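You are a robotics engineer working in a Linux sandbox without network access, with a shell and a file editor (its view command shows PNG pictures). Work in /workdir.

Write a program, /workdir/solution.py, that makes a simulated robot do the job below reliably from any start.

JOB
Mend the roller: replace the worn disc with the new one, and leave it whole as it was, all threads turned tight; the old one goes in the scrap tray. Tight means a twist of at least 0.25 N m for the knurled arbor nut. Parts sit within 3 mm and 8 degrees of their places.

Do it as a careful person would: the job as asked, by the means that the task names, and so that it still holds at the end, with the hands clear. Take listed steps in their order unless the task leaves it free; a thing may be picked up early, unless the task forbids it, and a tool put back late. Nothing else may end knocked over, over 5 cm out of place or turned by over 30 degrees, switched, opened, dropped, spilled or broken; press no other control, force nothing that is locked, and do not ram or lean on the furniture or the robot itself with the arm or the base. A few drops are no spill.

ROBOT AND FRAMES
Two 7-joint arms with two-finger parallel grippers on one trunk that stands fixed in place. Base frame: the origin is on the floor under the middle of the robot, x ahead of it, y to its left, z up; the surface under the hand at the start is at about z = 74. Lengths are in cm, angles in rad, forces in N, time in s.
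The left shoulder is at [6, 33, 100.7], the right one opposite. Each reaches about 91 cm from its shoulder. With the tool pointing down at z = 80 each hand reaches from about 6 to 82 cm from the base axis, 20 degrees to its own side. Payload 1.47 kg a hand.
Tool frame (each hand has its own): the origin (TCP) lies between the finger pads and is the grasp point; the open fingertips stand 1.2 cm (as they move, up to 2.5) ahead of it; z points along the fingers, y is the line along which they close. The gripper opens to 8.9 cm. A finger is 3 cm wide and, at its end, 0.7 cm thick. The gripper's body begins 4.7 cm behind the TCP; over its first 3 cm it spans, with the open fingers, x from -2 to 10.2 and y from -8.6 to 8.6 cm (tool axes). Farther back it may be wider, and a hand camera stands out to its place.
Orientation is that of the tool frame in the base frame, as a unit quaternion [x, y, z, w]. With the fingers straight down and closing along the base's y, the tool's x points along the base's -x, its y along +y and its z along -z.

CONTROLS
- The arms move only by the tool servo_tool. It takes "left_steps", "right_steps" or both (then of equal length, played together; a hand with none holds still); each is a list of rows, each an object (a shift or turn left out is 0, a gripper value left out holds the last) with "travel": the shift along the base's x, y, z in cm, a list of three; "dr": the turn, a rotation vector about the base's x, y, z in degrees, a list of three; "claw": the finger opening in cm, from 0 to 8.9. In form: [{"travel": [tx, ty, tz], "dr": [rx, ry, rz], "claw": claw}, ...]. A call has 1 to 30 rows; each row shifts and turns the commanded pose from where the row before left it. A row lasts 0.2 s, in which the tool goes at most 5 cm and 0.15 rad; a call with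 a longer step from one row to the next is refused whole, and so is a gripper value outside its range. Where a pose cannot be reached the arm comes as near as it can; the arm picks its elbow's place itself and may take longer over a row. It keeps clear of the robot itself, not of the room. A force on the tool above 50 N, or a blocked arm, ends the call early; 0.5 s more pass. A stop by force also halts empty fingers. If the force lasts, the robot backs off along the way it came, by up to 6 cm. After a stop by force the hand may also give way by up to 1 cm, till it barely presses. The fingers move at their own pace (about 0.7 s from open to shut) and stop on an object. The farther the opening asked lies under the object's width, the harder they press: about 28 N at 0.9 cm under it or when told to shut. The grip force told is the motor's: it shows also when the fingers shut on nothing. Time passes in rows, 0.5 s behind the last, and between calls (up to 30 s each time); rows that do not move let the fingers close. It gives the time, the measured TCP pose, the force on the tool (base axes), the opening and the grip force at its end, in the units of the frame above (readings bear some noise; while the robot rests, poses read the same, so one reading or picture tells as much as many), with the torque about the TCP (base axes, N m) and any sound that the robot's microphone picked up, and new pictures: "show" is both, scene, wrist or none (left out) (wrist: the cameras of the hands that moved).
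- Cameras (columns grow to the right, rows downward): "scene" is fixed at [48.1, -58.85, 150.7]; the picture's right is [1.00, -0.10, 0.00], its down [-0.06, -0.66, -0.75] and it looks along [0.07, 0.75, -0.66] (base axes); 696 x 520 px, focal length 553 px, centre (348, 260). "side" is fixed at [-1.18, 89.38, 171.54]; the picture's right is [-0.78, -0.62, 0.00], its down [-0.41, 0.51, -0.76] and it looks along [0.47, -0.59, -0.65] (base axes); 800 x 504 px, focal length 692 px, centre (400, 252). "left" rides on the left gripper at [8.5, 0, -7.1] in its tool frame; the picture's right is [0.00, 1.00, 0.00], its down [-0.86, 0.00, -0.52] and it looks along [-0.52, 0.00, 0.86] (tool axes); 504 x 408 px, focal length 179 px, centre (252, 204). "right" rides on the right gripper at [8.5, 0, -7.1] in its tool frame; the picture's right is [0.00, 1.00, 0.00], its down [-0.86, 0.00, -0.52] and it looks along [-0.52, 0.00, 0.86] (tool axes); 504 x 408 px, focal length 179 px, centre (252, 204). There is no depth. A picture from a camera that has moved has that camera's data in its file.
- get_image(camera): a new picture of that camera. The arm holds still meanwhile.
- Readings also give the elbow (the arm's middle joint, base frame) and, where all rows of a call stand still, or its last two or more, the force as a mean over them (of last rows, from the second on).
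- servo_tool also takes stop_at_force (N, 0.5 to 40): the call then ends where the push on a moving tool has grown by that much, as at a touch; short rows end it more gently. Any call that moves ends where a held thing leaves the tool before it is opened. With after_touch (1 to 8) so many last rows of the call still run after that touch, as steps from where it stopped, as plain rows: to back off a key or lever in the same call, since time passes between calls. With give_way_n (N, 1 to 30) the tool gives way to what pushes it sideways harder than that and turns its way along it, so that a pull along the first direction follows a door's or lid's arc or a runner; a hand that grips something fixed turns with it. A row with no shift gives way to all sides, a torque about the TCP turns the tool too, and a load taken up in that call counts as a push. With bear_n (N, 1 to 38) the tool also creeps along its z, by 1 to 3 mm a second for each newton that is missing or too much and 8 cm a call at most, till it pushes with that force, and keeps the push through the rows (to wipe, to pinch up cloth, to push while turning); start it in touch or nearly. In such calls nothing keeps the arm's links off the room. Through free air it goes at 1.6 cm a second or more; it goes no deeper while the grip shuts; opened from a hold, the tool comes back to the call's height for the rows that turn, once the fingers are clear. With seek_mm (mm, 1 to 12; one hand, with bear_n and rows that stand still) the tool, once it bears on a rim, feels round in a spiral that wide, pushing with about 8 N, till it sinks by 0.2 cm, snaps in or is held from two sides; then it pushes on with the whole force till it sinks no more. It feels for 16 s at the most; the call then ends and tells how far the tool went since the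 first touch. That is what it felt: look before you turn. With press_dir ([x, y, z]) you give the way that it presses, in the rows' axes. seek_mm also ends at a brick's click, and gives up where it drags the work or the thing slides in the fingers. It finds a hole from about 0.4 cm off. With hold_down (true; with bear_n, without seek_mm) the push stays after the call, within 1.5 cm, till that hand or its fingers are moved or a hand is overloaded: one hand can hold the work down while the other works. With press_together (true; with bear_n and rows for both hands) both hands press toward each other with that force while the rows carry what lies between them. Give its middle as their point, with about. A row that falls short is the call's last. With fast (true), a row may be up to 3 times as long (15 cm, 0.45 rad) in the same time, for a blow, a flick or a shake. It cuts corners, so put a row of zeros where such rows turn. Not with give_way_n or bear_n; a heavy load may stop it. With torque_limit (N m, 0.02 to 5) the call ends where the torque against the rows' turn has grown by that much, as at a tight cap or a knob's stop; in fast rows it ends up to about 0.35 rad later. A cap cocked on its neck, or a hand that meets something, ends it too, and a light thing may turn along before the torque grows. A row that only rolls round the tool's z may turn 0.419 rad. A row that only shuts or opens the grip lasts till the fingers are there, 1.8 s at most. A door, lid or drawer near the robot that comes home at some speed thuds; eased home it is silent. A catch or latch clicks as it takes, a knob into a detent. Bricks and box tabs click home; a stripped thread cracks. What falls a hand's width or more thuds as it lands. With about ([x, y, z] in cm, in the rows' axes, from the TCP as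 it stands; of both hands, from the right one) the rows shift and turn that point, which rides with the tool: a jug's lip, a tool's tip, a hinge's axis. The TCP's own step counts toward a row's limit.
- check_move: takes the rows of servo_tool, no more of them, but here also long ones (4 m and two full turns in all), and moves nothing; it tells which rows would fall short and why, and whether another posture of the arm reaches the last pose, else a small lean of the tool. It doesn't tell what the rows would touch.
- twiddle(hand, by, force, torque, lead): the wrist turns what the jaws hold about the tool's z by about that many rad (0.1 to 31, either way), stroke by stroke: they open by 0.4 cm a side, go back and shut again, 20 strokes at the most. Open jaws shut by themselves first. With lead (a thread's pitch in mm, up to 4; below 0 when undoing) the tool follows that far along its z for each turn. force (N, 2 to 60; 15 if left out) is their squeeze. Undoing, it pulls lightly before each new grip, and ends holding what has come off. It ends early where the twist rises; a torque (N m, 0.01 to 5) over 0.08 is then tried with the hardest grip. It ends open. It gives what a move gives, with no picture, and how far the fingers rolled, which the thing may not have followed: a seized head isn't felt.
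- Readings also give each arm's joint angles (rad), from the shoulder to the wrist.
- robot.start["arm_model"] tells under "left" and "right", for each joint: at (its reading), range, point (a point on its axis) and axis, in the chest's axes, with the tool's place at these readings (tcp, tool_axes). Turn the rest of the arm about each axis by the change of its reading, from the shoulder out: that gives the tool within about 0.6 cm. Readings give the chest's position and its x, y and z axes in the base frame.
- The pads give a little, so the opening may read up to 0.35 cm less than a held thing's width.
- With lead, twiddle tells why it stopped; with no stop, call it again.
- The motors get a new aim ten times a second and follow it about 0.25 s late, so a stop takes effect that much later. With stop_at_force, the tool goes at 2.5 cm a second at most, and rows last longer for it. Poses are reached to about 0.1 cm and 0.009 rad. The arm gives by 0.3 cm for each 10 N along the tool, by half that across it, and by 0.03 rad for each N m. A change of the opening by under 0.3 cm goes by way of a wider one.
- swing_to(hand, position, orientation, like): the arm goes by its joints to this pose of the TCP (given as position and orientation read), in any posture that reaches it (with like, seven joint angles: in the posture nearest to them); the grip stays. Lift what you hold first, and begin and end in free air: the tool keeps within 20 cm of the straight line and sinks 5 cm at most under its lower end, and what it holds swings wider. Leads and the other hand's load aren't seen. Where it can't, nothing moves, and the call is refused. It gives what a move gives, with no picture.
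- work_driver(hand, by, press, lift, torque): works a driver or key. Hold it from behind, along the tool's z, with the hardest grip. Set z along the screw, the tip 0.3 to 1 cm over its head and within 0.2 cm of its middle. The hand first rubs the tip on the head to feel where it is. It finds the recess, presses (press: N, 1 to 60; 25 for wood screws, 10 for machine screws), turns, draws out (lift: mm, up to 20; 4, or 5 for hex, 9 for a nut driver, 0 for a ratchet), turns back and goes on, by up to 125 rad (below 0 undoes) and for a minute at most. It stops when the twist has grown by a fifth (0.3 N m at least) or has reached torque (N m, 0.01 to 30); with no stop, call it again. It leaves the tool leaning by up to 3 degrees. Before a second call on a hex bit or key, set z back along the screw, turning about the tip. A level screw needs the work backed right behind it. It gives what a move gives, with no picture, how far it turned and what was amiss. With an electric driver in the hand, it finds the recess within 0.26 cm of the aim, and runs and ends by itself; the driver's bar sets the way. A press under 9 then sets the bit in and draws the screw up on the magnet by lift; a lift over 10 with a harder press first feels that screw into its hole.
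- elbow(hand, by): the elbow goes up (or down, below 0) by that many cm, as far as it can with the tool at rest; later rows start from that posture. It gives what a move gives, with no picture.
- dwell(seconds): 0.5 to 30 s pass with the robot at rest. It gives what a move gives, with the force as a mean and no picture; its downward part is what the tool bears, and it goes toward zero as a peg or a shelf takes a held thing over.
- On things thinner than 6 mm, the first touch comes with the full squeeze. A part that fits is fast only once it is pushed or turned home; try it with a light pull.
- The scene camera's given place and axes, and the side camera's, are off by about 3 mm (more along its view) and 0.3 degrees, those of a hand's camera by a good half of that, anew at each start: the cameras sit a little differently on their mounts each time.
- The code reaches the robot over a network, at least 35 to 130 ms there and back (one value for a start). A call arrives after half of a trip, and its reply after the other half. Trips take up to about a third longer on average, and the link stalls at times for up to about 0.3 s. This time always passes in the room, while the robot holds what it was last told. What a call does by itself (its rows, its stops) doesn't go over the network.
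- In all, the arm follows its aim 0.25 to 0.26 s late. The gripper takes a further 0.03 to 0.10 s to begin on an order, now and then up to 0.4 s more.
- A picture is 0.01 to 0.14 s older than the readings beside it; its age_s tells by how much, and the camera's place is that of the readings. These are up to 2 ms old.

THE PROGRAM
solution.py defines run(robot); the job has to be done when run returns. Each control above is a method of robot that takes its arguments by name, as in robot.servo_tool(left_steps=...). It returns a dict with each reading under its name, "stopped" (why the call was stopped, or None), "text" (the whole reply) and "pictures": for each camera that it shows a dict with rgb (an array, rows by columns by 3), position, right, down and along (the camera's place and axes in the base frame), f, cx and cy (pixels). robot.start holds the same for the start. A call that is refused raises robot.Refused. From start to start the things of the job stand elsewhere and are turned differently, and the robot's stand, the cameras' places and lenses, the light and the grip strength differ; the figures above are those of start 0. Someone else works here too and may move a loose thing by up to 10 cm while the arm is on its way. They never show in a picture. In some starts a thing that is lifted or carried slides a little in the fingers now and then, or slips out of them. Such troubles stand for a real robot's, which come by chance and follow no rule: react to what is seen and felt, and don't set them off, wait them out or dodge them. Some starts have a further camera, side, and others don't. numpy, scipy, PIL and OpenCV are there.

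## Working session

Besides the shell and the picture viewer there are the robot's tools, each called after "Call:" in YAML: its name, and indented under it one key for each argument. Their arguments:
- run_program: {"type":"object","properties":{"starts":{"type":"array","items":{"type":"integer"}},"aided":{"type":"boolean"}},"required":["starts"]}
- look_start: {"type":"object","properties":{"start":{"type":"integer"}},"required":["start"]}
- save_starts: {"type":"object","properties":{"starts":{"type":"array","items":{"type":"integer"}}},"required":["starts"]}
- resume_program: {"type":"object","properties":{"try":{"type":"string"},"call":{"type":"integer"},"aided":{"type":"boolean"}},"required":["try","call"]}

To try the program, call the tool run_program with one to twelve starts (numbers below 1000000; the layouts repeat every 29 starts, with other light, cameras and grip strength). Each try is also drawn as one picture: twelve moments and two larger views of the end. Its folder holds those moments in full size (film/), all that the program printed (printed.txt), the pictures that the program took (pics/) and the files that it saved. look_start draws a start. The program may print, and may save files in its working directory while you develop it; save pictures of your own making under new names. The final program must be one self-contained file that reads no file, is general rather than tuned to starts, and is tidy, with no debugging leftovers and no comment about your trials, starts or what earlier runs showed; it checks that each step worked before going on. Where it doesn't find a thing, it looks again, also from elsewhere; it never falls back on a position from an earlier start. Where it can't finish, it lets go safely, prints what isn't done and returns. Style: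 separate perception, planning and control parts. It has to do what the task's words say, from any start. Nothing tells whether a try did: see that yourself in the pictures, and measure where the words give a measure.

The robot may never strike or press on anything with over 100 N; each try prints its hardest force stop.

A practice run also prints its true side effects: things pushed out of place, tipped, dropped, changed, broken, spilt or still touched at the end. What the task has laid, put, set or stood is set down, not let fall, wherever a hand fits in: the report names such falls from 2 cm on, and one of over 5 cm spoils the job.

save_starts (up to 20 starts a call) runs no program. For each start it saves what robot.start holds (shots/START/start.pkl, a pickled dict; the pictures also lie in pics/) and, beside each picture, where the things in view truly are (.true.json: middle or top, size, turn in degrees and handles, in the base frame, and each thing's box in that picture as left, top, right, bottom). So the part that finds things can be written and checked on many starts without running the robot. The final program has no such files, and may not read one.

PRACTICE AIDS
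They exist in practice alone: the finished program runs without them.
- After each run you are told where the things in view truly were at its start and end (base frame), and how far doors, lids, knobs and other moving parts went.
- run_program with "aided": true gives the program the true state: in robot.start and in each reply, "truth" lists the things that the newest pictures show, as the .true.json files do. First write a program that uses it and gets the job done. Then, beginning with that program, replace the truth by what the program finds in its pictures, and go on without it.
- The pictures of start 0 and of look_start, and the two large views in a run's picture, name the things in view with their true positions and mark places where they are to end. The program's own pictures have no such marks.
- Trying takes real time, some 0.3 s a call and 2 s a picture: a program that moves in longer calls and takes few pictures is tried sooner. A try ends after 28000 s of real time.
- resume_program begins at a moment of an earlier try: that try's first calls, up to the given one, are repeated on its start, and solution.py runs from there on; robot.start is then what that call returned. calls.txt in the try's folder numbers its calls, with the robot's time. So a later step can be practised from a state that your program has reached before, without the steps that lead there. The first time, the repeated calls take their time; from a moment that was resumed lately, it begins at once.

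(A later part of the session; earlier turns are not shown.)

```bash
cd /workdir; grep -v " image \| dwell " runs/013_start0/log.txt | sed -n '108,175p' | cut -c1-170
```

```text
#86 t341 l 1r [0.0, 0.0, 0.0] claw 5.4 g- -> p[61.41, 13.03, 97.09] h-19.7 lean[0.1, 0.3] F[0.1, -0.3, 0.4] gap5.36 q7 0.0  
#87 t342 l 5r [0.07, -0.02, -2.24] g5.0 -> p[61.46, 12.94, 94.87] h-19.7 lean[-0.0, -0.2] F[-0.4, -0.3, 0.1] gap5.36 q7 0.0  
#88 t343 l 1r [0.02, 0.07, -0.02] g5.0 -> p[61.47, 13.08, 94.82] h-19.7 lean[-0.0, -0.2] F[0.2, 0.7, 0.7] gap5.36 q7 0.0  
#89 t344 l 1r [0.01, -0.07, 0.03] g5.0 -> p[61.45, 13.0, 94.83] h-20.2 lean[-0.1, 0.4] F[1.2, -0.2, 0.2] gap5.36 q7 0.0  
#90 t346 l 1r [0.0, 0.0, 0.0] claw 0.0 g- -> p[61.45, 13.01, 94.85] h-20.2 lean[-0.1, 0.4] F[-1.0, -0.6, -0.1] gap3.99 q7 0.0  
#91 t348 l 6r [0.0, 0.0, 0.6] g5.0 -> p[61.51, 13.03, 95.46] h-20.1 lean[-0.2, 0.4] F[-2.2, 0.7, -1.2] gap3.99 q7 0.0  
#92 t349 l 3r [-0.04, 0.01, 0.74] g8.0 -> p[61.44, 13.04, 96.33] h-20.3 lean[0.1, 0.3] F[-0.6, 0.3, -1.9] gap3.99 q7 0.0  
#93 t350 l 1r [0.0, 0.0, -0.13] g8.0 -> p[61.43, 13.05, 96.14] h-20.3 lean[-0.1, 0.4] F[-0.4, -0.9, -2.0] gap3.99 q7 0.0  
     find nut r0.6 () {'coloured': False} -> [61.47, 13.05, 95.33] turn -2.0 tilt [0.1, 0.0] sup 0.82  TRUE [61.5, 13.0, 95.3] yaw -21 tilt 0
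     find nut r1.5 () {'height_sd': 0.4, 'tilt_sd': 0.1, 'coloured': False} -> [61.49, 13.05, 95.35] turn -0.8 tilt [0.3, 0.1] sup 0.83  TRUE [61.5, 13.0, 95.3] yaw -21 t
     held [0.05, -0.01, 0.82] -> ([0.06, -0.01, 0.82], '[61.48, 13.05, 95.33] turn -1.5 tilt [0.2, 0.1]')
     arbor [61.48, 13.007, 92.954] [[61.48, 13.007]] [] eye [8.337, -0.173, -7.26]
>> put_down left [43.0, 12.5] 73.95
#96 t353 l 2r [0.0, 0.0, 2.8] g- -> p[61.48, 12.93, 98.89] h-20.3 lean[-0.1, 0.4] F[0.8, 0.3, -2.0] gap3.99 q7 0.0  
#97 t355 l 10r [-18.52, -0.38, 0.06] g- -> p[42.89, 12.63, 98.95] h-64.7 lean[0.4, 0.2] F[0.3, 0.1, -1.8] gap3.99 q7 -0.7  
#98 t362 l 30r [0.07, -0.08, -15.0] g5.0 -> p[42.99, 12.67, 84.02] h-65.1 lean[0.4, 0.2] F[-0.6, 0.2, -2.1] gap3.99 q7 -0.6  
#99 t363 l 2r [0.0, -0.01, -1.0] g5.0 -> p[43.0, 12.67, 82.91] h-65.1 lean[0.4, 0.2] F[0.0, -0.3, -1.1] gap3.99 q7 -0.6  
#100 t366 l 12r [-0.04, -0.12, -5.54] g4.0 -> p[42.9, 12.51, 77.43] h-65.0 lean[0.4, 0.2] F[0.1, 0.8, -1.6] gap3.99 q7 -0.6  
#101 t368 l 17r [0.06, 0.04, -1.66] g4.0 -> p[42.93, 12.52, 76.83] h-65.0 lean[0.4, 0.2] F[0.4, 0.1, 0.0] gap3.99 q7 -0.5 STOP stopped in row 9 (left hand): the force on 
#102 t369 l 1r [0.0, 0.0, 0.0] claw 5.4 g- -> p[42.93, 12.52, 76.83] h-65.0 lean[0.4, 0.2] F[0.4, 0.0, -0.2] gap5.44 q7 -0.5  
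#103 t371 l 5r [0.0, 0.0, 2.3] g10.0 -> p[42.95, 12.58, 79.11] h-65.0 lean[0.4, 0.2] F[0.0, -0.5, -0.6] gap5.44 q7 -0.6  
>> take_off flange
#104 t373 l 7r [0.0, 0.0, 19.84] g- -> p[42.93, 12.45, 99.07] h-65.0 lean[0.4, 0.2] F[0.2, -0.1, 0.2] gap5.44 q7 -0.7  
#105 t375 l 9r [18.55, 0.56, -0.12] claw 6.8 g- -> p[61.58, 13.08, 98.89] h-19.8 lean[0.2, 0.3] F[0.8, 0.6, 0.0] gap6.83 q7 0.0  
#106 t379 l 13r [-0.1, -0.07, -6.48] g5.0 -> p[61.31, 12.96, 92.35] h-19.8 lean[0.1, -0.2] F[-0.6, 0.4, 0.8] gap6.83 q7 0.0  
#107 t380 l 2r [0.17, 0.05, 0.06] g5.0 -> p[61.54, 13.01, 92.43] h-19.9 lean[0.1, -0.2] F[-0.1, 0.1, 0.1] gap6.83 q7 0.0  
#108 t380 l 1r [-0.06, -0.0, -0.02] g5.0 -> p[61.53, 12.94, 92.42] h-19.8 lean[-0.3, 0.3] F[0.7, 0.1, -0.4] gap6.83 q7 0.0  
#109 t382 l 1r [0.0, 0.0, 0.0] claw 0.0 g- -> p[61.54, 12.95, 92.43] h-19.5 lean[-0.3, 0.4] F[0.5, -0.1, -0.2] gap5.36 q7 0.1  
#110 t384 l 7r [0.0, 0.0, 2.0] g8.0 -> p[61.49, 13.03, 94.39] h-19.5 lean[-0.3, 0.3] F[0.2, 0.0, -1.9] gap5.36 q7 0.0  
#111 t386 l 5r [0.0, 0.0, 1.44] g8.0 -> p[61.48, 12.94, 95.9] h-19.5 lean[-0.3, 0.3] F[0.4, -0.4, -2.0] gap5.36 q7 0.0  
     find flange r0.6 () {'coloured': False} -> [61.33, 13.01, 94.38] turn -0.4 tilt [0.0, 0.0] sup 0.76  TRUE [61.4, 13.0, 94.4] yaw 0 tilt 0
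     find flange r1.5 () {'height_sd': 0.4, 'tilt_sd': 0.1, 'coloured': False} -> [61.3, 13.02, 94.34] turn -0.4 tilt [0.3, -0.3] sup 0.76  TRUE [61.4, 13.0, 94.4] yaw 0 
     held [-0.15, 0.0, 1.51] -> ([-0.15, 0.0, 1.52], '[61.33, 13.01, 94.38] turn -0.4 tilt [0.1, -0.0]')
     arbor [61.436, 13.008, 92.954] [[61.48, 13.007], [61.392, 13.009]] [-0.4] eye [8.337, -0.173, -7.26]
>> put_down left [47.5, 22.0] 73.95
#114 t388 l 2r [0.0, 0.0, 3.06] g- -> p[61.53, 12.97, 98.92] h-19.5 lean[-0.3, 0.3] F[-0.3, 0.0, -2.1] gap5.36 q7 0.0  
#115 t392 l 15r [-13.94, 9.16, 0.03] g- -> p[47.61, 22.1, 98.96] h56.6 lean[-0.4, 0.2] F[0.0, 0.7, -1.8] gap5.36 q7 1.2  
#116 t398 l 30r [-0.02, 0.03, -14.55] g5.0 -> p[47.56, 22.19, 84.26] h56.9 lean[-0.5, -0.1] F[0.5, 0.4, -1.7] gap5.36 q7 1.2  
#117 t400 l 3r [-0.0, 0.0, -1.46] g5.0 -> p[47.57, 22.18, 82.75] h57.4 lean[-0.5, -0.1] F[0.5, 1.2, -1.1] gap5.36 q7 1.3  
#118 t403 l 12r [0.02, -0.05, -5.68] g4.0 -> p[47.58, 22.13, 77.14] h57.0 lean[-0.4, -0.6] F[0.4, 0.5, -2.5] gap5.36 q7 1.2  
#119 t405 l 17r [0.01, -0.0, -1.67] g4.0 -> p[47.55, 22.12, 76.46] h56.9 lean[-0.2, -0.4] F[-0.1, -0.2, 0.3] gap5.36 q7 1.2 STOP stopped in row 10 (left hand): the force 
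#120 t406 l 1r [0.0, 0.0, 0.0] claw 6.8 g- -> p[47.55, 22.12, 76.46] h56.9 lean[-0.2, -0.4] F[0.4, 0.4, -0.4] gap6.81 q7 1.2  
#121 t408 l 3r [0.0, 0.0, 1.5] g10.0 -> p[47.6, 22.14, 78.01] h56.9 lean[-0.1, -0.2] F[-0.6, 0.1, 0.3] gap6.81 q7 1.2  
#122 t410 l 7r [0.0, 0.0, 20.94] g- -> p[47.56, 22.06, 99.04] h56.9 lean[-0.1, -0.3] F[0.3, -0.3, -0.5] gap6.81 q7 1.2  
#123 t413 l 15r [13.88, -9.05, -0.09] claw 5.4 g- -> p[61.41, 13.11, 98.84] h-19.6 lean[0.0, 0.1] F[0.4, 0.5, -0.3] gap5.39 q7 0.0  
#124 t416 l 9r [0.03, -0.1, -4.39] g5.0 -> p[61.47, 13.0, 94.41] h-20.0 lean[0.1, 0.1] F[-0.3, -0.6, 0.1] gap5.39 q7 0.0  
>> take_off disc
#127 t419 l 6r [-0.02, 0.02, -2.83] g5.0 -> p[61.44, 12.99, 91.58] h-20.0 lean[0.1, 0.1] F[1.0, 0.0, -0.6] gap5.39 q7 0.0  
#128 t421 l 1r [0.0, 0.0, 0.0] claw 0.0 g- -> p[61.43, 13.01, 91.59] h-20.0 lean[0.1, -0.0] F[-0.2, 1.0, 0.1] gap3.95 q7 0.0  
#129 t423 l 7r [0.0, 0.0, 2.0] g8.0 -> p[61.39, 12.98, 93.62] h-20.0 lean[0.1, 0.1] F[0.0, 0.0, -1.4] gap3.95 q7 0.0  
#130 t425 l 7r [0.0, 0.0, 2.0] g8.0 -> p[61.48, 13.03, 95.62] h-20.0 lean[0.1, 0.1] F[0.4, 0.4, -2.3] gap3.95 q7 0.0  
#131 t426 l 6r [0.0, 0.0, 1.57] g8.0 -> p[61.45, 12.96, 97.19] h-20.0 lean[0.1, 0.1] F[-0.1, -0.1, -1.3] gap3.95 q7 0.0  
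     find disc r0.6 () {'coloured': False} -> [61.46, 12.96, 95.54] turn -0.1 tilt [-0.1, -0.1] sup 0.78  TRUE [61.5, 12.9, 95.6] yaw 0 tilt 0
     find disc r1.5 () {'height_sd': 0.4, 'tilt_sd': 0.1, 'coloured': False} -> [61.46, 12.96, 95.54] turn -0.2 tilt [-0.1, -0.0] sup 0.78  TRUE [61.5, 12.9, 95.6] yaw 0 
     held [0.01, 0.0, 1.64] -> ([0.01, 0.0, 1.64], '[61.46, 12.96, 95.54] turn -0.1 tilt [-0.1, -0.1]')
     arbor [61.437, 13.007, 92.954] [[61.48, 13.007], [61.392, 13.009], [61.437, 13.003]] [-0.4, -0.1] eye [8.337, -0.173, -7.26]
>> put_down left [48.0, 4.0] 73.95
#134 t429 l 2r [0.0, 0.0, 1.77] g- -> p[61.43, 13.0, 98.98] h-20.0 lean[0.0, 0.1] F[0.1, -0.2, -2.2] gap3.95 q7 0.0  
#135 t434 l 23r [-13.42, -9.0, -0.03] g- -> p[47.98, 3.94, 98.99] h-142.1 lean[-0.3, 0.0] F[0.0, 0.8, -1.9] gap3.95 q7 -1.8  
#136 t441 l 30r [0.03, 0.06, -14.58] g5.0 -> p[48.05, 3.95, 84.27] h-142.6 lean[0.1, -0.1] F[0.2, 0.1, -1.9] gap3.95 q7 -1.8  
#137 t442 l 3r [0.0, 0.01, -1.46] g5.0 -> p[47.97, 3.94, 82.77] h-142.6 lean[0.1, -0.1] F[0.4, 0.8, -2.7] gap3.95 q7 -1.7  
#138 t445 l 9r [0.04, 0.06, -4.38] g4.0 -> p[47.92, 4.05, 78.34] h-142.6 lean[0.1, -0.1] F[-0.8, 0.5, -1.7] gap3.95 q7 -1.7  
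#139 t447 l 16r [0.09, -0.05, -1.55] g4.0 -> p[48.06, 4.05, 77.81] h-142.6 lean[0.0, 0.0] F[-0.5, -0.4, -2.7] gap3.95 q7 -1.7 STOP stopped in row 10 (left hand): the forc
#140 t448 l 1r [0.0, 0.0, 0.0] claw 5.4 g- -> p[48.07, 4.03, 77.83] h-142.6 lean[0.0, 0.0] F[-0.3, -0.3, 0.0] gap5.38 q7 -1.7  
#141 t449 l 3r [0.0, 0.0, 1.5] g10.0 -> p[48.11, 4.08, 79.34] h-142.6 lean[0.0, 0.0] F[0.7, -0.5, 0.0] gap5.38 q7 -1.7  
>> take_off spacer
#142 t451 l 7r [0.0, 0.0, 19.61] g- -> p[48.07, 4.05, 98.92] h-142.6 lean[0.0, -0.1] F[0.0, 1.1, 0.4] gap5.38 q7 -1.8  
#143 t457 l 23r [13.37, 8.96, 0.03] claw 5.4 g- -> p[61.45, 13.02, 98.85] h-19.7 lean[-0.1, -0.3] F[0.8, -0.3, 0.4] gap5.38 q7 0.0  
```

```bash
cd /workdir; ls runs/010_start0 runs/009_start0 runs/008_start0| head -60; for r in 009 010; do echo == $r; cut -c1-200 runs/${r}_start0/log.txt 2>/dev/null | tail -90; done
```

```text
runs/008_start0:
bare0.pkl
bare1.pkl
calls.txt
disc_above.pkl
disc_grip.pkl
disc_lift.pkl
disc_table.pkl
film.png
flange_above.pkl
flange_grip.pkl
flange_lift.pkl
flange_table.pkl
log.txt
n0.pkl
n1.pkl
n2.pkl
n3.pkl
n4.pkl
n5.pkl
n6.pkl
n7.pkl
n8.pkl
new_above.pkl
new_grip.pkl
nut_lift.pkl
nut_table.pkl
over.pkl
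over_scene.pkl
printed.txt
solution.py
spacer_above.pkl
spacer_grip.pkl
spacer_lift.pkl
spacer_table.pkl
worn_above.pkl
worn_grip.pkl
worn_lift.pkl
worn_table.pkl

runs/009_start0:
calls.txt
disc_above.pkl
disc_grip.pkl
disc_look.pkl
disc_look2.pkl
discseat.pkl
film.png
i.pkl
knurled arbor nut_above.pkl
knurled arbor nut_grip.pkl
knurled arbor nut_look.pkl
knurled arbor nut_look2.pkl
log.txt
nutseat.pkl
printed.txt
roller flange_above.pkl
roller flange_grip.pkl
roller flange_look.pkl
roller flange_look2.pkl
== 009
go t 269.0 p [61.49, 13.04, 95.67] e [  0.81  -0.16 159.96] F [0.0, 0.3, -0.5] T [0.01, -0.01, 0.0] gap 0.01 gf 23.0 stop 
go t 269.8 p [61.74, 12.91, 95.63] e [ -0.16  -0.32 159.96] F [0.0, -0.6, 0.0] T [0.0, 0.0, 0.0] gap 0.01 gf 22.8 stop 
ins 0.2 0 0 t 272.5 p [61.75, 12.96, 95.34] e [ -0.49  -0.33 160.08] F [-0.2, -0.1, 1.2] T [0.03, 0.01, 0.0] gap 0.01 gf 22.6 stop stopped in row 10 (left hand): the force on the tool changed by as mu
   truth disc [61.5, 13.0, 82.5] -90.0 0
go t 273.4 p [61.64, 13.0, 95.63] e [ -0.65  -0.32 159.96] F [-0.9, -0.1, 0.7] T [0.02, 0.01, 0.0] gap 0.01 gf 23.2 stop 
go t 274.2 p [61.43, 13.18, 95.6] e [  0.16   0.32 159.96] F [-1.1, 0.4, -0.1] T [0.02, -0.03, 0.02] gap 0.01 gf 22.4 stop 
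ins 0 0.2 0 t 277.0 p [61.46, 13.16, 95.35] e [ -0.     0.49 159.96] F [-0.1, 0.5, 0.9] T [0.02, 0.03, 0.01] gap 0.01 gf 22.5 stop stopped in row 10 (left hand): the force on the tool changed by as mu
   truth disc [61.5, 13.0, 82.5] -90.0 0
go t 277.9 p [61.51, 13.25, 95.64] e [ -0.     0.49 159.96] F [-0.6, -0.5, -0.3] T [-0.02, -0.01, -0.03] gap 0.01 gf 22.9 stop 
go t 278.7 p [61.48, 13.04, 95.63] e [ 1.6000e-01 -3.3000e-01  1.6286e+02] F [-0.8, -0.3, -0.7] T [-0.02, -0.03, 0.01] gap 0.01 gf 22.8 stop 
ins 0 0 3 t 281.2 p [61.51, 13.03, 95.33] e [ 3.3000e-01 -1.6000e-01  1.6275e+02] F [0.1, 0.6, -0.3] T [0.0, 0.0, 0.0] gap 0.01 gf 22.7 stop stopped in row 9 (left hand): the force on the tool changed
   truth disc [61.5, 13.0, 82.5] -90.0 0
go t 282.1 p [61.48, 13.03, 95.7] e [ 1.6000e-01 -1.6000e-01  1.6275e+02] F [-0.4, 1.2, -0.6] T [0.0, 0.01, 0.02] gap 0.01 gf 23.0 stop 
go t 283.0 p [61.48, 13.06, 95.69] e [  0.33  -0.17 166.1 ] F [0.2, 0.2, -0.6] T [-0.02, -0.03, 0.02] gap 0.01 gf 22.8 stop 
ins 0 0 6 t 285.6 p [61.5, 13.03, 95.32] e [  0.33  -0.17 165.99] F [-0.1, -0.2, 0.7] T [-0.03, 0.01, 0.0] gap 0.01 gf 22.5 stop stopped in row 10 (left hand): the force on the tool changed by as much
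   truth disc [61.5, 13.0, 82.5] -90.0 0
go t 286.5 p [61.49, 13.03, 95.65] e [  0.17  -0.17 165.99] F [-0.5, 0.0, 0.1] T [0.0, -0.02, 0.02] gap 0.01 gf 22.7 stop 
go t 287.3 p [61.5, 12.99, 95.6] e [ -0.34  -0.34 170.24] F [-0.5, -0.1, -0.1] T [-0.03, 0.02, -0.01] gap 0.01 gf 22.4 stop 
ins 0 0 10 t 289.9 p [61.5, 13.01, 95.33] e [-1.7000e-01 -3.4000e-01  1.7024e+02] F [0.5, 0.1, 0.8] T [-0.01, -0.01, 0.0] gap 0.01 gf 22.4 stop stopped in row 10 (left hand): the force on the tool cha
   truth disc [61.5, 13.0, 82.5] -90.0 0
go t 290.8 p [61.48, 13.02, 95.64] e [ -0.34  -0.34 170.24] F [0.5, -0.9, 0.0] T [-0.03, 0.01, 0.04] gap 0.01 gf 22.8 stop 
go t 291.9 p [61.5, 12.99, 95.62] e [-1.6000e-01  4.9000e-01  1.6008e+02] F [0.5, -0.2, 0.9] T [-0.01, -0.01, 0.0] gap 0.01 gf 22.3 stop 
ins 0 0 0 t 294.4 p [61.5, 12.97, 95.33] e [-1.6000e-01  3.3000e-01  1.6008e+02] F [0.2, -0.2, 1.0] T [0.02, 0.01, 0.0] gap 0.01 gf 22.8 stop stopped in row 10 (left hand): the force on the tool chang
   truth disc [61.5, 13.0, 82.5] -90.0 0
go t 295.3 p [61.52, 12.97, 95.64] e [ -0.33   0.33 160.08] F [0.0, -0.6, -0.6] T [0.0, 0.01, 0.03] gap 0.01 gf 22.9 stop 
seat t 297.1 p [61.51, 12.98, 95.33] e [-1.6000e-01  3.3000e-01  1.6008e+02] F [-0.5, 0.0, 0.8] T [0.0, 0.0, -0.01] gap 0.01 gf 22.7 stop stopped in row 5 (left hand): the force on the tool changed by
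   truth disc [61.5, 13.0, 82.5] -90.0 0
claw t 298.4 p [61.48, 13.06, 95.28] e [ -0.16   0.49 159.96] F [1.0, 0.0, 0.2] T [-0.02, 0.03, -0.02] gap 5.04 gf 0.1 stop 
go t 299.2 p [61.48, 13.1, 97.92] e [ -0.16   0.49 159.96] F [0.7, 0.2, -0.2] T [0.01, 0.02, 0.0] gap 5.04 gf 0.0 stop 
go t 300.9 p [51.92, 24.1, 97.98] e [ -0.49   0.49 159.96] F [0.3, 0.0, 0.0] T [0.03, -0.02, -0.02] gap 5.04 gf 0.1 stop 
go t 302.5 p [52.05, 24.08, 83.04] e [-1.6000e-01  4.9000e-01  1.6008e+02] F [0.1, 0.1, 0.6] T [0.0, -0.03, 0.01] gap 5.26 gf 0.1 stop 
   truth spacer [52.1, 23.9, 74.5] -90.0 0
go t 303.6 p [52.12, 23.88, 80.07] e [ -0.16   0.49 159.96] F [0.7, 0.0, -0.2] T [0.01, -0.03, -0.03] gap 5.26 gf 0.1 stop 
   truth spacer [52.1, 23.9, 74.5] -90.0 0
go t 306.8 p [52.0, 23.92, 76.6] e [ -0.16   0.49 159.96] F [-0.1, 0.8, -0.1] T [-0.01, -0.02, 0.01] gap 5.26 gf 0.1 stop 
claw t 308.7 p [52.07, 23.92, 76.62] e [ -0.33  -0.   160.08] F [-0.6, 0.4, 0.4] T [0.0, 0.04, 0.02] gap 3.98 gf 27.9 stop 
   truth spacer [52.1, 23.9, 74.5] -90.0 0
go t 311.0 p [52.04, 23.95, 98.01] e [-1.6000e-01 -0.0000e+00  1.6008e+02] F [0.0, -0.6, -0.3] T [0.0, -0.02, 0.04] gap 3.98 gf 27.8 stop 
go t 312.6 p [61.53, 12.97, 97.9] e [ -0.33  -0.   160.08] F [0.8, 0.6, 0.6] T [-0.02, 0.04, 0.0] gap 3.98 gf 27.2 stop 
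   truth spacer [61.5, 13.0, 95.8] -90.0 0
seat t 319.4 p [61.47, 12.97, 91.93] e [ -0.33  -0.   160.08] F [-0.3, 0.6, 0.1] T [-0.01, 0.01, -0.01] gap 3.98 gf 27.3 stop 
seat t 323.0 p [61.5, 13.01, 88.99] e [-1.6000e-01 -0.0000e+00  1.6008e+02] F [0.4, 0.6, -0.9] T [0.02, 0.01, -0.02] gap 3.98 gf 27.5 stop 
   truth spacer [61.5, 13.0, 86.9] -90.0 0
claw t 324.2 p [61.5, 13.01, 88.99] e [ -0.33  -0.   160.08] F [-0.7, -0.4, -0.4] T [0.0, 0.01, 0.03] gap 4.97 gf 0.0 stop 
go t 325.5 p [61.51, 13.06, 97.84] e [ -0.33  -0.   160.08] F [0.2, 0.4, 0.5] T [0.01, 0.0, 0.0] gap 4.97 gf 0.2 stop 
go t 328.1 p [38.08, 27.11, 97.82] e [-3.3000e-01  1.6000e-01  1.6008e+02] F [-0.9, -0.3, 0.7] T [0.0, -0.03, -0.05] gap 4.97 gf 0.0 stop 
go t 329.8 p [37.99, 26.97, 82.81] e [1.6000e-01 1.6000e-01 1.6008e+02] F [0.2, 0.1, -0.1] T [0.01, 0.02, 0.03] gap 5.15 gf 0.1 stop 
   truth disc [37.9, 27.0, 75.1] -89.0 0
go t 330.9 p [37.89, 27.0, 79.87] e [1.6000e-01 1.6000e-01 1.6089e+02] F [-0.5, -0.2, 0.5] T [0.02, 0.01, 0.01] gap 5.15 gf 0.0 stop 
   truth disc [37.9, 27.0, 75.1] -89.0 0
go t 333.3 p [37.9, 27.01, 77.79] e [1.6000e-01 1.6000e-01 1.6089e+02] F [-0.3, -0.4, 0.2] T [0.01, 0.02, 0.01] gap 5.15 gf 0.1 stop 
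claw t 334.3 p [37.9, 27.01, 77.8] e [ -0.    -0.   160.89] F [0.4, -0.2, 0.3] T [0.11, 0.01, -0.02] gap 3.98 gf 28.1 stop 
   truth disc [38.0, 27.0, 75.1] -89.0 0
go t 336.4 p [37.81, 27.03, 97.92] e [3.30e-01 1.60e-01 1.61e+02] F [0.3, 1.1, -1.8] T [0.03, -0.03, -0.05] gap 3.98 gf 27.6 stop 
go t 339.0 p [61.49, 12.99, 97.85] e [  0.16  -0.   159.96] F [0.6, -0.3, -2.5] T [-0.03, 0.0, 0.02] gap 3.98 gf 27.6 stop 
   truth disc [61.6, 13.0, 95.1] -90.0 0
seat t 345.8 p [61.48, 13.03, 92.13] e [ 1.6000e-01 -0.0000e+00  1.6008e+02] F [0.4, -0.3, -2.6] T [-0.01, 0.0, 0.03] gap 3.98 gf 27.9 stop 
seat t 347.2 p [61.49, 12.99, 91.43] e [ -0.    -0.   160.08] F [0.0, -0.3, -2.1] T [-0.02, 0.02, 0.04] gap 3.98 gf 28.1 stop 
   truth disc [61.5, 13.0, 88.7] -90.0 0
claw t 348.4 p [61.5, 12.99, 91.47] e [ -0.    -0.   160.08] F [0.5, 0.1, -0.7] T [0.0, -0.03, 0.02] gap 4.97 gf 0.1 stop 
go t 349.6 p [61.37, 12.93, 97.99] e [ -0.    -0.   160.08] F [-0.9, -0.1, -1.2] T [0.02, 0.01, 0.01] gap 4.97 gf 0.0 stop 
go t 351.5 p [45.02, 17.01, 98.05] e [-1.6000e-01 -0.0000e+00  1.6008e+02] F [-0.2, 0.4, 0.1] T [0.0, -0.02, 0.03] gap 4.97 gf 0.0 stop 
go t 353.2 p [44.99, 17.0, 83.01] e [ 1.6000e-01 -0.0000e+00  1.6008e+02] F [0.0, 0.1, -0.2] T [-0.01, 0.0, -0.02] gap 6.6 gf 0.1 stop 
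   truth roller flange [45.0, 17.0, 74.5] -90.0 0
go t 354.1 p [44.92, 16.99, 80.08] e [ -0.    -0.   160.08] F [0.9, -0.4, -0.1] T [0.01, 0.05, -0.01] gap 6.6 gf 0.1 stop 
   truth roller flange [45.0, 17.0, 74.5] -90.0 0
go t 357.3 p [44.98, 17.0, 76.45] e [ -0.    -0.   160.08] F [0.6, 0.2, 0.0] T [0.06, -0.02, -0.04] gap 6.6 gf 0.1 stop 
claw t 358.8 p [44.99, 17.05, 76.46] e [-1.6000e-01 -0.0000e+00  1.6008e+02] F [1.1, -0.1, -0.4] T [0.03, 0.02, -0.01] gap 5.38 gf 27.8 stop 
   truth roller flange [45.0, 17.0, 74.5] -90.0 0
go t 361.1 p [44.95, 17.12, 97.93] e [-0.0000e+00  1.6000e-01  1.6008e+02] F [0.2, -1.5, -2.0] T [0.0, 0.01, -0.02] gap 5.38 gf 27.4 stop 
go t 363.0 p [61.4, 13.02, 97.9] e [ -0.    -0.   160.08] F [0.1, -0.4, -0.7] T [0.02, 0.04, 0.02] gap 5.38 gf 27.7 stop 
   truth roller flange [61.5, 13.0, 95.9] -90.0 0
seat t 369.7 p [61.41, 13.02, 92.21] e [-0.0000e+00  1.6000e-01  1.6008e+02] F [0.4, -0.2, -2.0] T [0.02, -0.01, -0.03] gap 5.38 gf 27.6 stop 
   truth roller flange [61.5, 13.0, 90.2] -90.0 0
claw t 370.9 p [61.42, 13.02, 92.26] e [-1.6000e-01  1.6000e-01  1.6008e+02] F [-0.4, -0.4, 0.8] T [-0.01, 0.0, 0.01] gap 6.41 gf 0.1 stop 
go t 371.9 p [61.38, 13.07, 98.05] e [-1.6000e-01  1.6000e-01  1.6008e+02] F [-0.5, -0.2, -0.1] T [0.0, -0.01, 0.0] gap 6.41 gf 0.0 stop 
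go t 373.8 p [44.97, 8.02, 98.07] e [-1.6000e-01 -0.0000e+00  1.6008e+02] F [0.1, 0.1, 0.2] T [-0.02, -0.01, -0.01] gap 6.41 gf 0.1 stop 
go t 375.5 p [45.04, 8.1, 83.18] e [ -0.    -0.   160.08] F [0.6, 0.4, 0.1] T [0.0, 0.01, 0.0] gap 5.22 gf 0.2 stop 
   truth knurled arbor nut [45.0, 8.1, 75.0] 8.0 0
go t 376.8 p [45.0, 8.15, 80.1] e [  0.3   -0.15 137.91] F [0.1, -0.7, 0.5] T [-0.02, 0.01, -0.02] gap 5.22 gf 0.0 stop 
   truth knurled arbor nut [45.0, 8.1, 75.0] 8.0 0
go t 379.7 p [45.05, 8.15, 76.93] e [  0.3   -0.15 138.16] F [0.0, 0.2, 1.1] T [-0.03, 0.02, -0.02] gap 5.22 gf 0.0 stop 
claw t 381.3 p [45.05, 8.15, 76.94] e [  0.3   -0.   138.16] F [-0.5, -0.4, -1.0] T [-0.03, 0.01, 0.01] gap 4.02 gf 28.2 stop 
   truth knurled arbor nut [45.1, 8.1, 75.0] 8.0 0
go t 383.8 p [44.96, 8.14, 98.19] e [ -0.    -0.   138.06] F [0.2, 0.8, -2.0] T [-0.01, 0.02, -0.03] gap 4.02 gf 27.8 stop 
go t 385.6 p [61.46, 13.02, 98.14] e [ -0.16  -0.16 159.96] F [0.0, -0.5, -1.2] T [0.01, -0.02, 0.03] gap 4.02 gf 28.0 stop 
   truth knurled arbor nut [61.5, 13.0, 96.2] 30.0 1
nutseat t 392.3 p [61.48, 13.02, 95.1] e [ -0.    -0.32 159.85] F [0.3, 0.1, -1.6] T [-0.03, 0.01, -0.03] gap 4.02 gf 28.1 stop 
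nutseat t 394.0 p [61.46, 13.02, 94.97] e [ -0.    -0.16 159.85] F [-0.3, -1.1, 0.4] T [-0.07, 0.02, -0.01] gap 4.02 gf 27.4 stop stopped in row 5 (left hand): the force on the tool changed by as much
   truth knurled arbor nut [61.5, 13.0, 93.0] 30.0 0
== 010
ins 0 0 6 t 309.9 p [61.48, 13.04, 94.92] e [  0.17   0.33 165.75] F [-0.1, -2.2, -0.8] T [-0.07, -0.01, 0.02] gap 3.97 gf 27.5 stop stopped in row 14 (left hand): the force on the tool changed by as 
   truth disc [61.5, 13.0, 91.6] 157.0 1
go t 311.1 p [61.48, 13.2, 95.69] e [  0.17  -0.84 166.22] F [-0.5, 0.0, -2.2] T [-0.04, 0.02, -0.01] gap 3.97 gf 27.3 stop 
go t 311.9 p [61.47, 13.19, 95.6] e [ 1.7000e-01 -6.8000e-01  1.7036e+02] F [-0.2, 0.3, -1.9] T [0.04, -0.01, -0.01] gap 3.97 gf 27.5 stop 
ins 0 0 10 t 315.2 p [61.46, 13.01, 94.95] e [ -0.    -0.51 170.13] F [-0.1, -2.4, -0.3] T [-0.12, 0.03, -0.03] gap 3.97 gf 27.9 stop stopped in row 13 (left hand): the force on the tool changed by as
   truth disc [61.5, 13.0, 91.7] 162.0 1
go t 316.5 p [61.55, 13.21, 95.58] e [ 1.7000e-01 -6.8000e-01  1.7036e+02] F [-0.2, -0.2, -2.1] T [-0.02, -0.01, 0.01] gap 3.97 gf 28.1 stop 
go t 317.5 p [61.56, 13.17, 95.59] e [ -0.    -0.65 160.41] F [0.1, 0.0, -2.2] T [0.0, 0.01, 0.01] gap 3.97 gf 27.6 stop 
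ins 0 0 0 t 323.1 p [61.46, 13.04, 93.25] e [-0.000e+00 -1.600e-01  1.603e+02] F [-0.6, -3.4, -1.6] T [-0.12, 0.03, 0.01] gap 3.97 gf 27.8 stop 
   truth disc [61.5, 13.0, 90.0] 152.0 1
go t 324.9 p [61.52, 13.25, 95.63] e [ -0.    -0.65 160.41] F [0.0, -0.5, -2.1] T [-0.03, 0.01, -0.02] gap 3.97 gf 27.6 stop 
seat t 331.5 p [61.46, 13.06, 88.96] e [-1.6000e-01 -0.0000e+00  1.6019e+02] F [-1.2, -2.1, -0.5] T [-0.06, -0.02, 0.02] gap 3.97 gf 28.0 stop stopped in row 30 (left hand): the force on the tool chan
   truth disc [61.5, 13.0, 85.7] 152.0 0
claw t 332.6 p [61.55, 13.17, 88.98] e [-1.6000e-01 -6.5000e-01  1.6019e+02] F [0.1, 0.0, -0.4] T [0.02, 0.01, 0.01] gap 5.01 gf 0.1 stop 
go t 334.2 p [61.58, 13.06, 98.08] e [ -0.    -0.65 160.19] F [0.4, 0.1, 0.3] T [0.01, 0.01, -0.01] gap 5.02 gf 0.1 stop 
go t 335.8 p [52.09, 24.11, 97.99] e [ -0.    -0.49 160.19] F [0.5, -0.2, -0.6] T [-0.03, -0.02, 0.02] gap 5.0 gf 0.1 stop 
go t 337.6 p [52.09, 24.08, 82.96] e [  0.49  -0.49 160.3 ] F [-0.2, -0.8, 0.7] T [0.01, 0.0, 0.04] gap 5.24 gf 0.0 stop 
   truth spacer [52.1, 23.9, 74.5] -90.0 0
go t 338.8 p [52.1, 23.96, 79.99] e [  0.33  -0.49 160.3 ] F [0.1, 0.2, -0.4] T [0.0, 0.04, 0.02] gap 5.24 gf 0.1 stop 
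   truth spacer [52.1, 23.9, 74.5] -90.0 0
go t 339.7 p [52.09, 23.97, 80.01] e [  0.33  -0.65 160.3 ] F [0.7, 0.5, -0.7] T [0.0, 0.0, -0.03] gap 5.24 gf 0.2 stop 
go t 342.7 p [52.17, 23.95, 76.6] e [  0.33  -0.49 160.3 ] F [-0.4, -1.0, -0.4] T [-0.01, -0.01, 0.0] gap 5.24 gf 0.0 stop 
claw t 343.9 p [52.18, 23.96, 76.63] e [  0.33  -0.49 160.3 ] F [0.1, 0.0, -0.8] T [0.0, 0.0, 0.02] gap 3.95 gf 27.5 stop 
   truth spacer [52.1, 24.0, 74.5] -90.0 0
go t 347.1 p [52.25, 23.96, 97.88] e [  0.33  -0.49 160.3 ] F [0.4, 0.1, -0.5] T [-0.01, -0.01, 0.02] gap 3.95 gf 28.2 stop 
go t 349.4 p [61.64, 13.15, 98.05] e [  0.33  -0.49 160.3 ] F [-0.7, -0.4, -0.5] T [0.0, -0.01, -0.04] gap 3.95 gf 27.8 stop 
   truth spacer [61.6, 13.2, 95.9] -90.0 0
seat t 356.2 p [61.56, 13.01, 92.09] e [ 1.6000e-01 -3.3000e-01  1.6019e+02] F [0.1, -1.4, 1.0] T [-0.05, 0.01, 0.01] gap 3.95 gf 27.5 stop 
seat t 359.8 p [61.6, 13.01, 89.39] e [  0.33  -0.33 160.19] F [-2.8, -2.1, 5.3] T [-0.07, 0.09, -0.03] gap 3.95 gf 27.9 stop 
   truth spacer [61.5, 13.0, 87.3] -90.0 0
claw t 361.8 p [61.59, 13.01, 89.38] e [  0.33  -0.49 160.3 ] F [0.4, 0.3, 0.6] T [-0.01, 0.0, 0.01] gap 4.96 gf 0.0 stop 
go t 363.8 p [61.56, 13.11, 97.86] e [  0.33  -0.49 160.3 ] F [0.4, 0.4, 0.1] T [0.01, 0.0, 0.0] gap 4.96 gf 0.1 stop 
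go t 367.1 p [38.21, 27.09, 97.85] e [  0.33  -0.49 160.3 ] F [0.1, 0.0, -0.3] T [-0.02, -0.01, -0.01] gap 4.96 gf 0.0 stop 
go t 368.7 p [38.07, 26.99, 82.92] e [  0.49  -0.49 159.85] F [-0.2, 0.1, 0.0] T [0.01, 0.01, 0.0] gap 5.16 gf 0.1 stop 
   truth disc [37.9, 27.0, 75.1] -89.0 0
go t 369.9 p [38.01, 27.06, 79.95] e [  0.49  -0.49 161.  ] F [0.5, 0.7, -0.8] T [-0.05, -0.03, 0.01] gap 5.16 gf 0.0 stop 
   truth disc [37.9, 27.0, 75.1] -89.0 0
go t 370.8 p [38.01, 27.05, 79.98] e [  0.49  -0.49 161.  ] F [0.5, -0.6, 0.3] T [-0.02, 0.0, 0.03] gap 5.16 gf 0.0 stop 
go t 373.1 p [37.98, 27.02, 77.81] e [  0.49  -0.49 161.  ] F [-0.5, -0.2, 0.0] T [0.03, 0.0, 0.02] gap 5.16 gf 0.1 stop 
claw t 374.6 p [37.97, 27.02, 77.82] e [  0.49  -0.49 160.89] F [0.3, 0.7, -1.5] T [-0.03, -0.02, 0.02] gap 3.99 gf 27.9 stop 
   truth disc [38.0, 27.0, 75.1] -89.0 0
go t 377.5 p [38.13, 27.07, 97.95] e [  0.49  -0.33 161.  ] F [0.9, -0.7, 0.3] T [0.0, -0.03, 0.02] gap 0.0 gf 20.6 stop stopped in row 7 (left hand): the held thing left the tool; the commanded pose 
      heard: thud
go t 380.9 p [61.47, 13.09, 97.97] e [-0.0000e+00  1.6000e-01  1.6019e+02] F [0.6, 0.0, 0.1] T [0.01, 0.02, 0.01] gap 0.0 gf 20.8 stop 
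   truth disc [61.5, 13.0, 85.7] 152.0 0
seat t 385.4 p [61.46, 13.06, 95.35] e [ -0.    -0.   160.08] F [-0.5, 0.8, 1.2] T [0.01, 0.0, 0.01] gap 0.0 gf 19.9 stop stopped in row 19 (left hand): the force on the tool changed by as much as was
seat t 387.0 p [61.45, 13.06, 95.35] e [ -0.    -0.   160.08] F [0.0, 0.4, 0.4] T [-0.01, 0.0, -0.02] gap 0.0 gf 20.3 stop stopped in row 4 (left hand): the force on the tool changed by as much as was
   truth disc [61.5, 13.0, 85.7] 152.0 0
claw t 388.4 p [61.45, 13.07, 95.26] e [-0.0000e+00  1.6000e-01  1.6008e+02] F [0.1, 0.5, -0.5] T [0.01, 0.03, -0.01] gap 5.0 gf 0.0 stop 
go t 389.9 p [61.42, 12.94, 97.9] e [-0.0000e+00  1.6000e-01  1.6008e+02] F [0.2, -0.4, 0.1] T [-0.01, 0.0, 0.01] gap 5.0 gf 0.0 stop 
go t 391.9 p [44.9, 16.93, 97.95] e [-1.6000e-01  1.6000e-01  1.6008e+02] F [-0.2, 0.1, -0.7] T [0.02, 0.0, 0.0] gap 5.0 gf 0.0 stop 
go t 394.3 p [45.04, 16.91, 83.04] e [-0.0000e+00  1.6000e-01  1.6008e+02] F [0.1, 0.7, 0.2] T [0.06, 0.0, -0.01] gap 6.59 gf 0.0 stop 
   truth roller flange [45.0, 17.0, 74.5] -90.0 0
go t 395.4 p [45.03, 16.93, 80.01] e [-0.0000e+00  1.6000e-01  1.6008e+02] F [-0.4, -0.6, -0.4] T [-0.01, 0.01, -0.03] gap 6.59 gf 0.1 stop 
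   truth roller flange [45.0, 17.0, 74.5] -90.0 0
go t 396.3 p [45.03, 16.93, 80.02] e [-0.0000e+00  1.6000e-01  1.6008e+02] F [0.4, 0.3, -0.5] T [0.04, -0.01, -0.02] gap 6.59 gf 0.0 stop 
go t 399.4 p [45.0, 16.97, 76.38] e [-0.0000e+00  1.6000e-01  1.6008e+02] F [-0.7, -0.1, 0.2] T [0.02, 0.0, 0.0] gap 6.59 gf 0.0 stop 
claw t 400.9 p [44.99, 16.98, 76.4] e [-0.0000e+00  1.6000e-01  1.6008e+02] F [0.8, -0.3, -0.2] T [-0.05, 0.01, 0.01] gap 5.37 gf 27.8 stop 
   truth roller flange [45.0, 17.0, 74.5] -90.0 0
go t 403.2 p [45.03, 17.03, 97.86] e [-0.0000e+00  1.6000e-01  1.6008e+02] F [0.2, 0.1, -1.1] T [0.03, 0.03, 0.0] gap 5.37 gf 27.9 stop 
go t 405.3 p [61.59, 12.95, 97.85] e [-0.0000e+00  1.6000e-01  1.6008e+02] F [-0.1, 0.5, -2.0] T [0.0, -0.01, -0.01] gap 5.37 gf 27.9 stop 
   truth roller flange [61.6, 12.9, 96.0] -90.0 0
seat t 412.3 p [61.54, 12.98, 92.76] e [-0.0000e+00  1.6000e-01  1.6008e+02] F [0.2, 1.7, -0.8] T [0.01, 0.04, 0.03] gap 5.37 gf 27.9 stop stopped in row 30 (left hand): the force on the tool changed 
   truth roller flange [61.6, 13.0, 90.9] -90.0 3
claw t 413.4 p [61.56, 12.96, 92.87] e [-0.0000e+00  1.6000e-01  1.6008e+02] F [0.1, -0.3, 0.4] T [0.0, 0.04, 0.0] gap 6.4 gf 0.1 stop 
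go t 414.4 p [61.55, 12.99, 98.06] e [-0.0000e+00  1.6000e-01  1.6008e+02] F [1.2, -0.8, 0.0] T [-0.02, 0.0, 0.0] gap 6.4 gf 0.1 stop 
go t 416.3 p [44.97, 8.01, 98.04] e [-1.6000e-01 -0.0000e+00  1.6008e+02] F [0.8, -0.3, 0.1] T [0.0, 0.03, 0.03] gap 6.4 gf 0.1 stop 
go t 417.9 p [45.05, 8.02, 83.13] e [ -0.    -0.   160.08] F [0.1, -0.3, 0.0] T [0.02, -0.03, 0.0] gap 5.24 gf 0.0 stop 
   truth knurled arbor nut [45.0, 8.1, 75.0] 8.0 0
go t 419.2 p [45.0, 8.07, 80.06] e [ -0.    -0.   137.69] F [-0.1, -0.1, 0.1] T [-0.01, -0.03, -0.02] gap 5.24 gf 0.1 stop 
   truth knurled arbor nut [45.0, 8.1, 75.0] 8.0 0
go t 420.2 p [44.99, 8.07, 80.07] e [ -0.    -0.   137.91] F [0.8, 0.4, 0.3] T [-0.03, 0.02, -0.01] gap 5.24 gf 0.1 stop 
go t 423.0 p [45.02, 8.08, 76.9] e [ -0.    -0.   137.91] F [0.4, -0.7, -0.4] T [0.0, -0.03, -0.03] gap 5.24 gf 0.1 stop 
claw t 424.5 p [45.01, 8.09, 76.89] e [ -0.    -0.   137.91] F [-0.1, -0.8, -0.6] T [0.0, -0.01, 0.01] gap 3.98 gf 27.7 stop 
   truth knurled arbor nut [45.0, 8.1, 75.0] 8.0 0
go t 426.9 p [44.99, 8.15, 98.04] e [  0.15  -0.   137.91] F [0.9, -0.1, -1.2] T [-0.02, 0.04, 0.01] gap 3.98 gf 28.4 stop 
go t 429.4 p [61.33, 13.02, 97.97] e [ -0.32  -0.   159.96] F [-0.9, 0.3, -1.3] T [0.0, 0.01, 0.0] gap 3.97 gf 27.3 stop 
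   truth knurled arbor nut [61.3, 13.0, 96.1] 27.0 0
nutseat t 436.2 p [61.45, 13.01, 95.08] e [  0.32  -0.   159.85] F [-0.1, 0.2, -2.0] T [0.01, 0.02, -0.02] gap 3.97 gf 27.3 stop 
nutseat t 437.4 p [61.48, 13.01, 94.98] e [  0.32  -0.16 159.85] F [1.0, -0.3, -0.1] T [0.05, -0.02, 0.0] gap 3.97 gf 26.6 stop stopped in row 3 (left hand): the force on the tool changed by as much a
   truth knurled arbor nut [61.5, 13.0, 93.0] 26.0 0
twiddle t 501.7 p [61.5, 13.0, 94.49] e [  0.12   0.   -20.98] F [0.3, 0.1, -0.4] T [0.01, -0.02, 0.01] gap 6.01 gf 0.0 stop 
      fingers rolled: 18.85 | strokes: 7
   truth knurled arbor nut [61.5, 13.0, 92.5] 25.0 0
twiddle t 562.7 p [61.53, 13.01, 94.11] e [ -0.58  -0.23 -21.43] F [-0.1, -0.2, -0.9] T [0.0, -0.04, -0.03] gap 6.01 gf 0.1 stop 
      fingers rolled: 15.708 | strokes: 6
   truth knurled arbor nut [61.5, 13.0, 92.1] -156.0 0
twiddle t 596.6 p [61.49, 13.02, 94.05] e [ -0.43   0.43 132.2 ] F [-0.3, 0.2, -0.1] T [0.0, -0.04, 0.0] gap 5.97 gf 0.2 stop the twist at the wrist rose to the torque asked for
      fingers rolled: 3.316 | strokes: 4 | stopped: the twist at the wrist rose to the torque asked for
   truth knurled arbor nut [61.5, 13.0, 92.0] 25.0 0
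```

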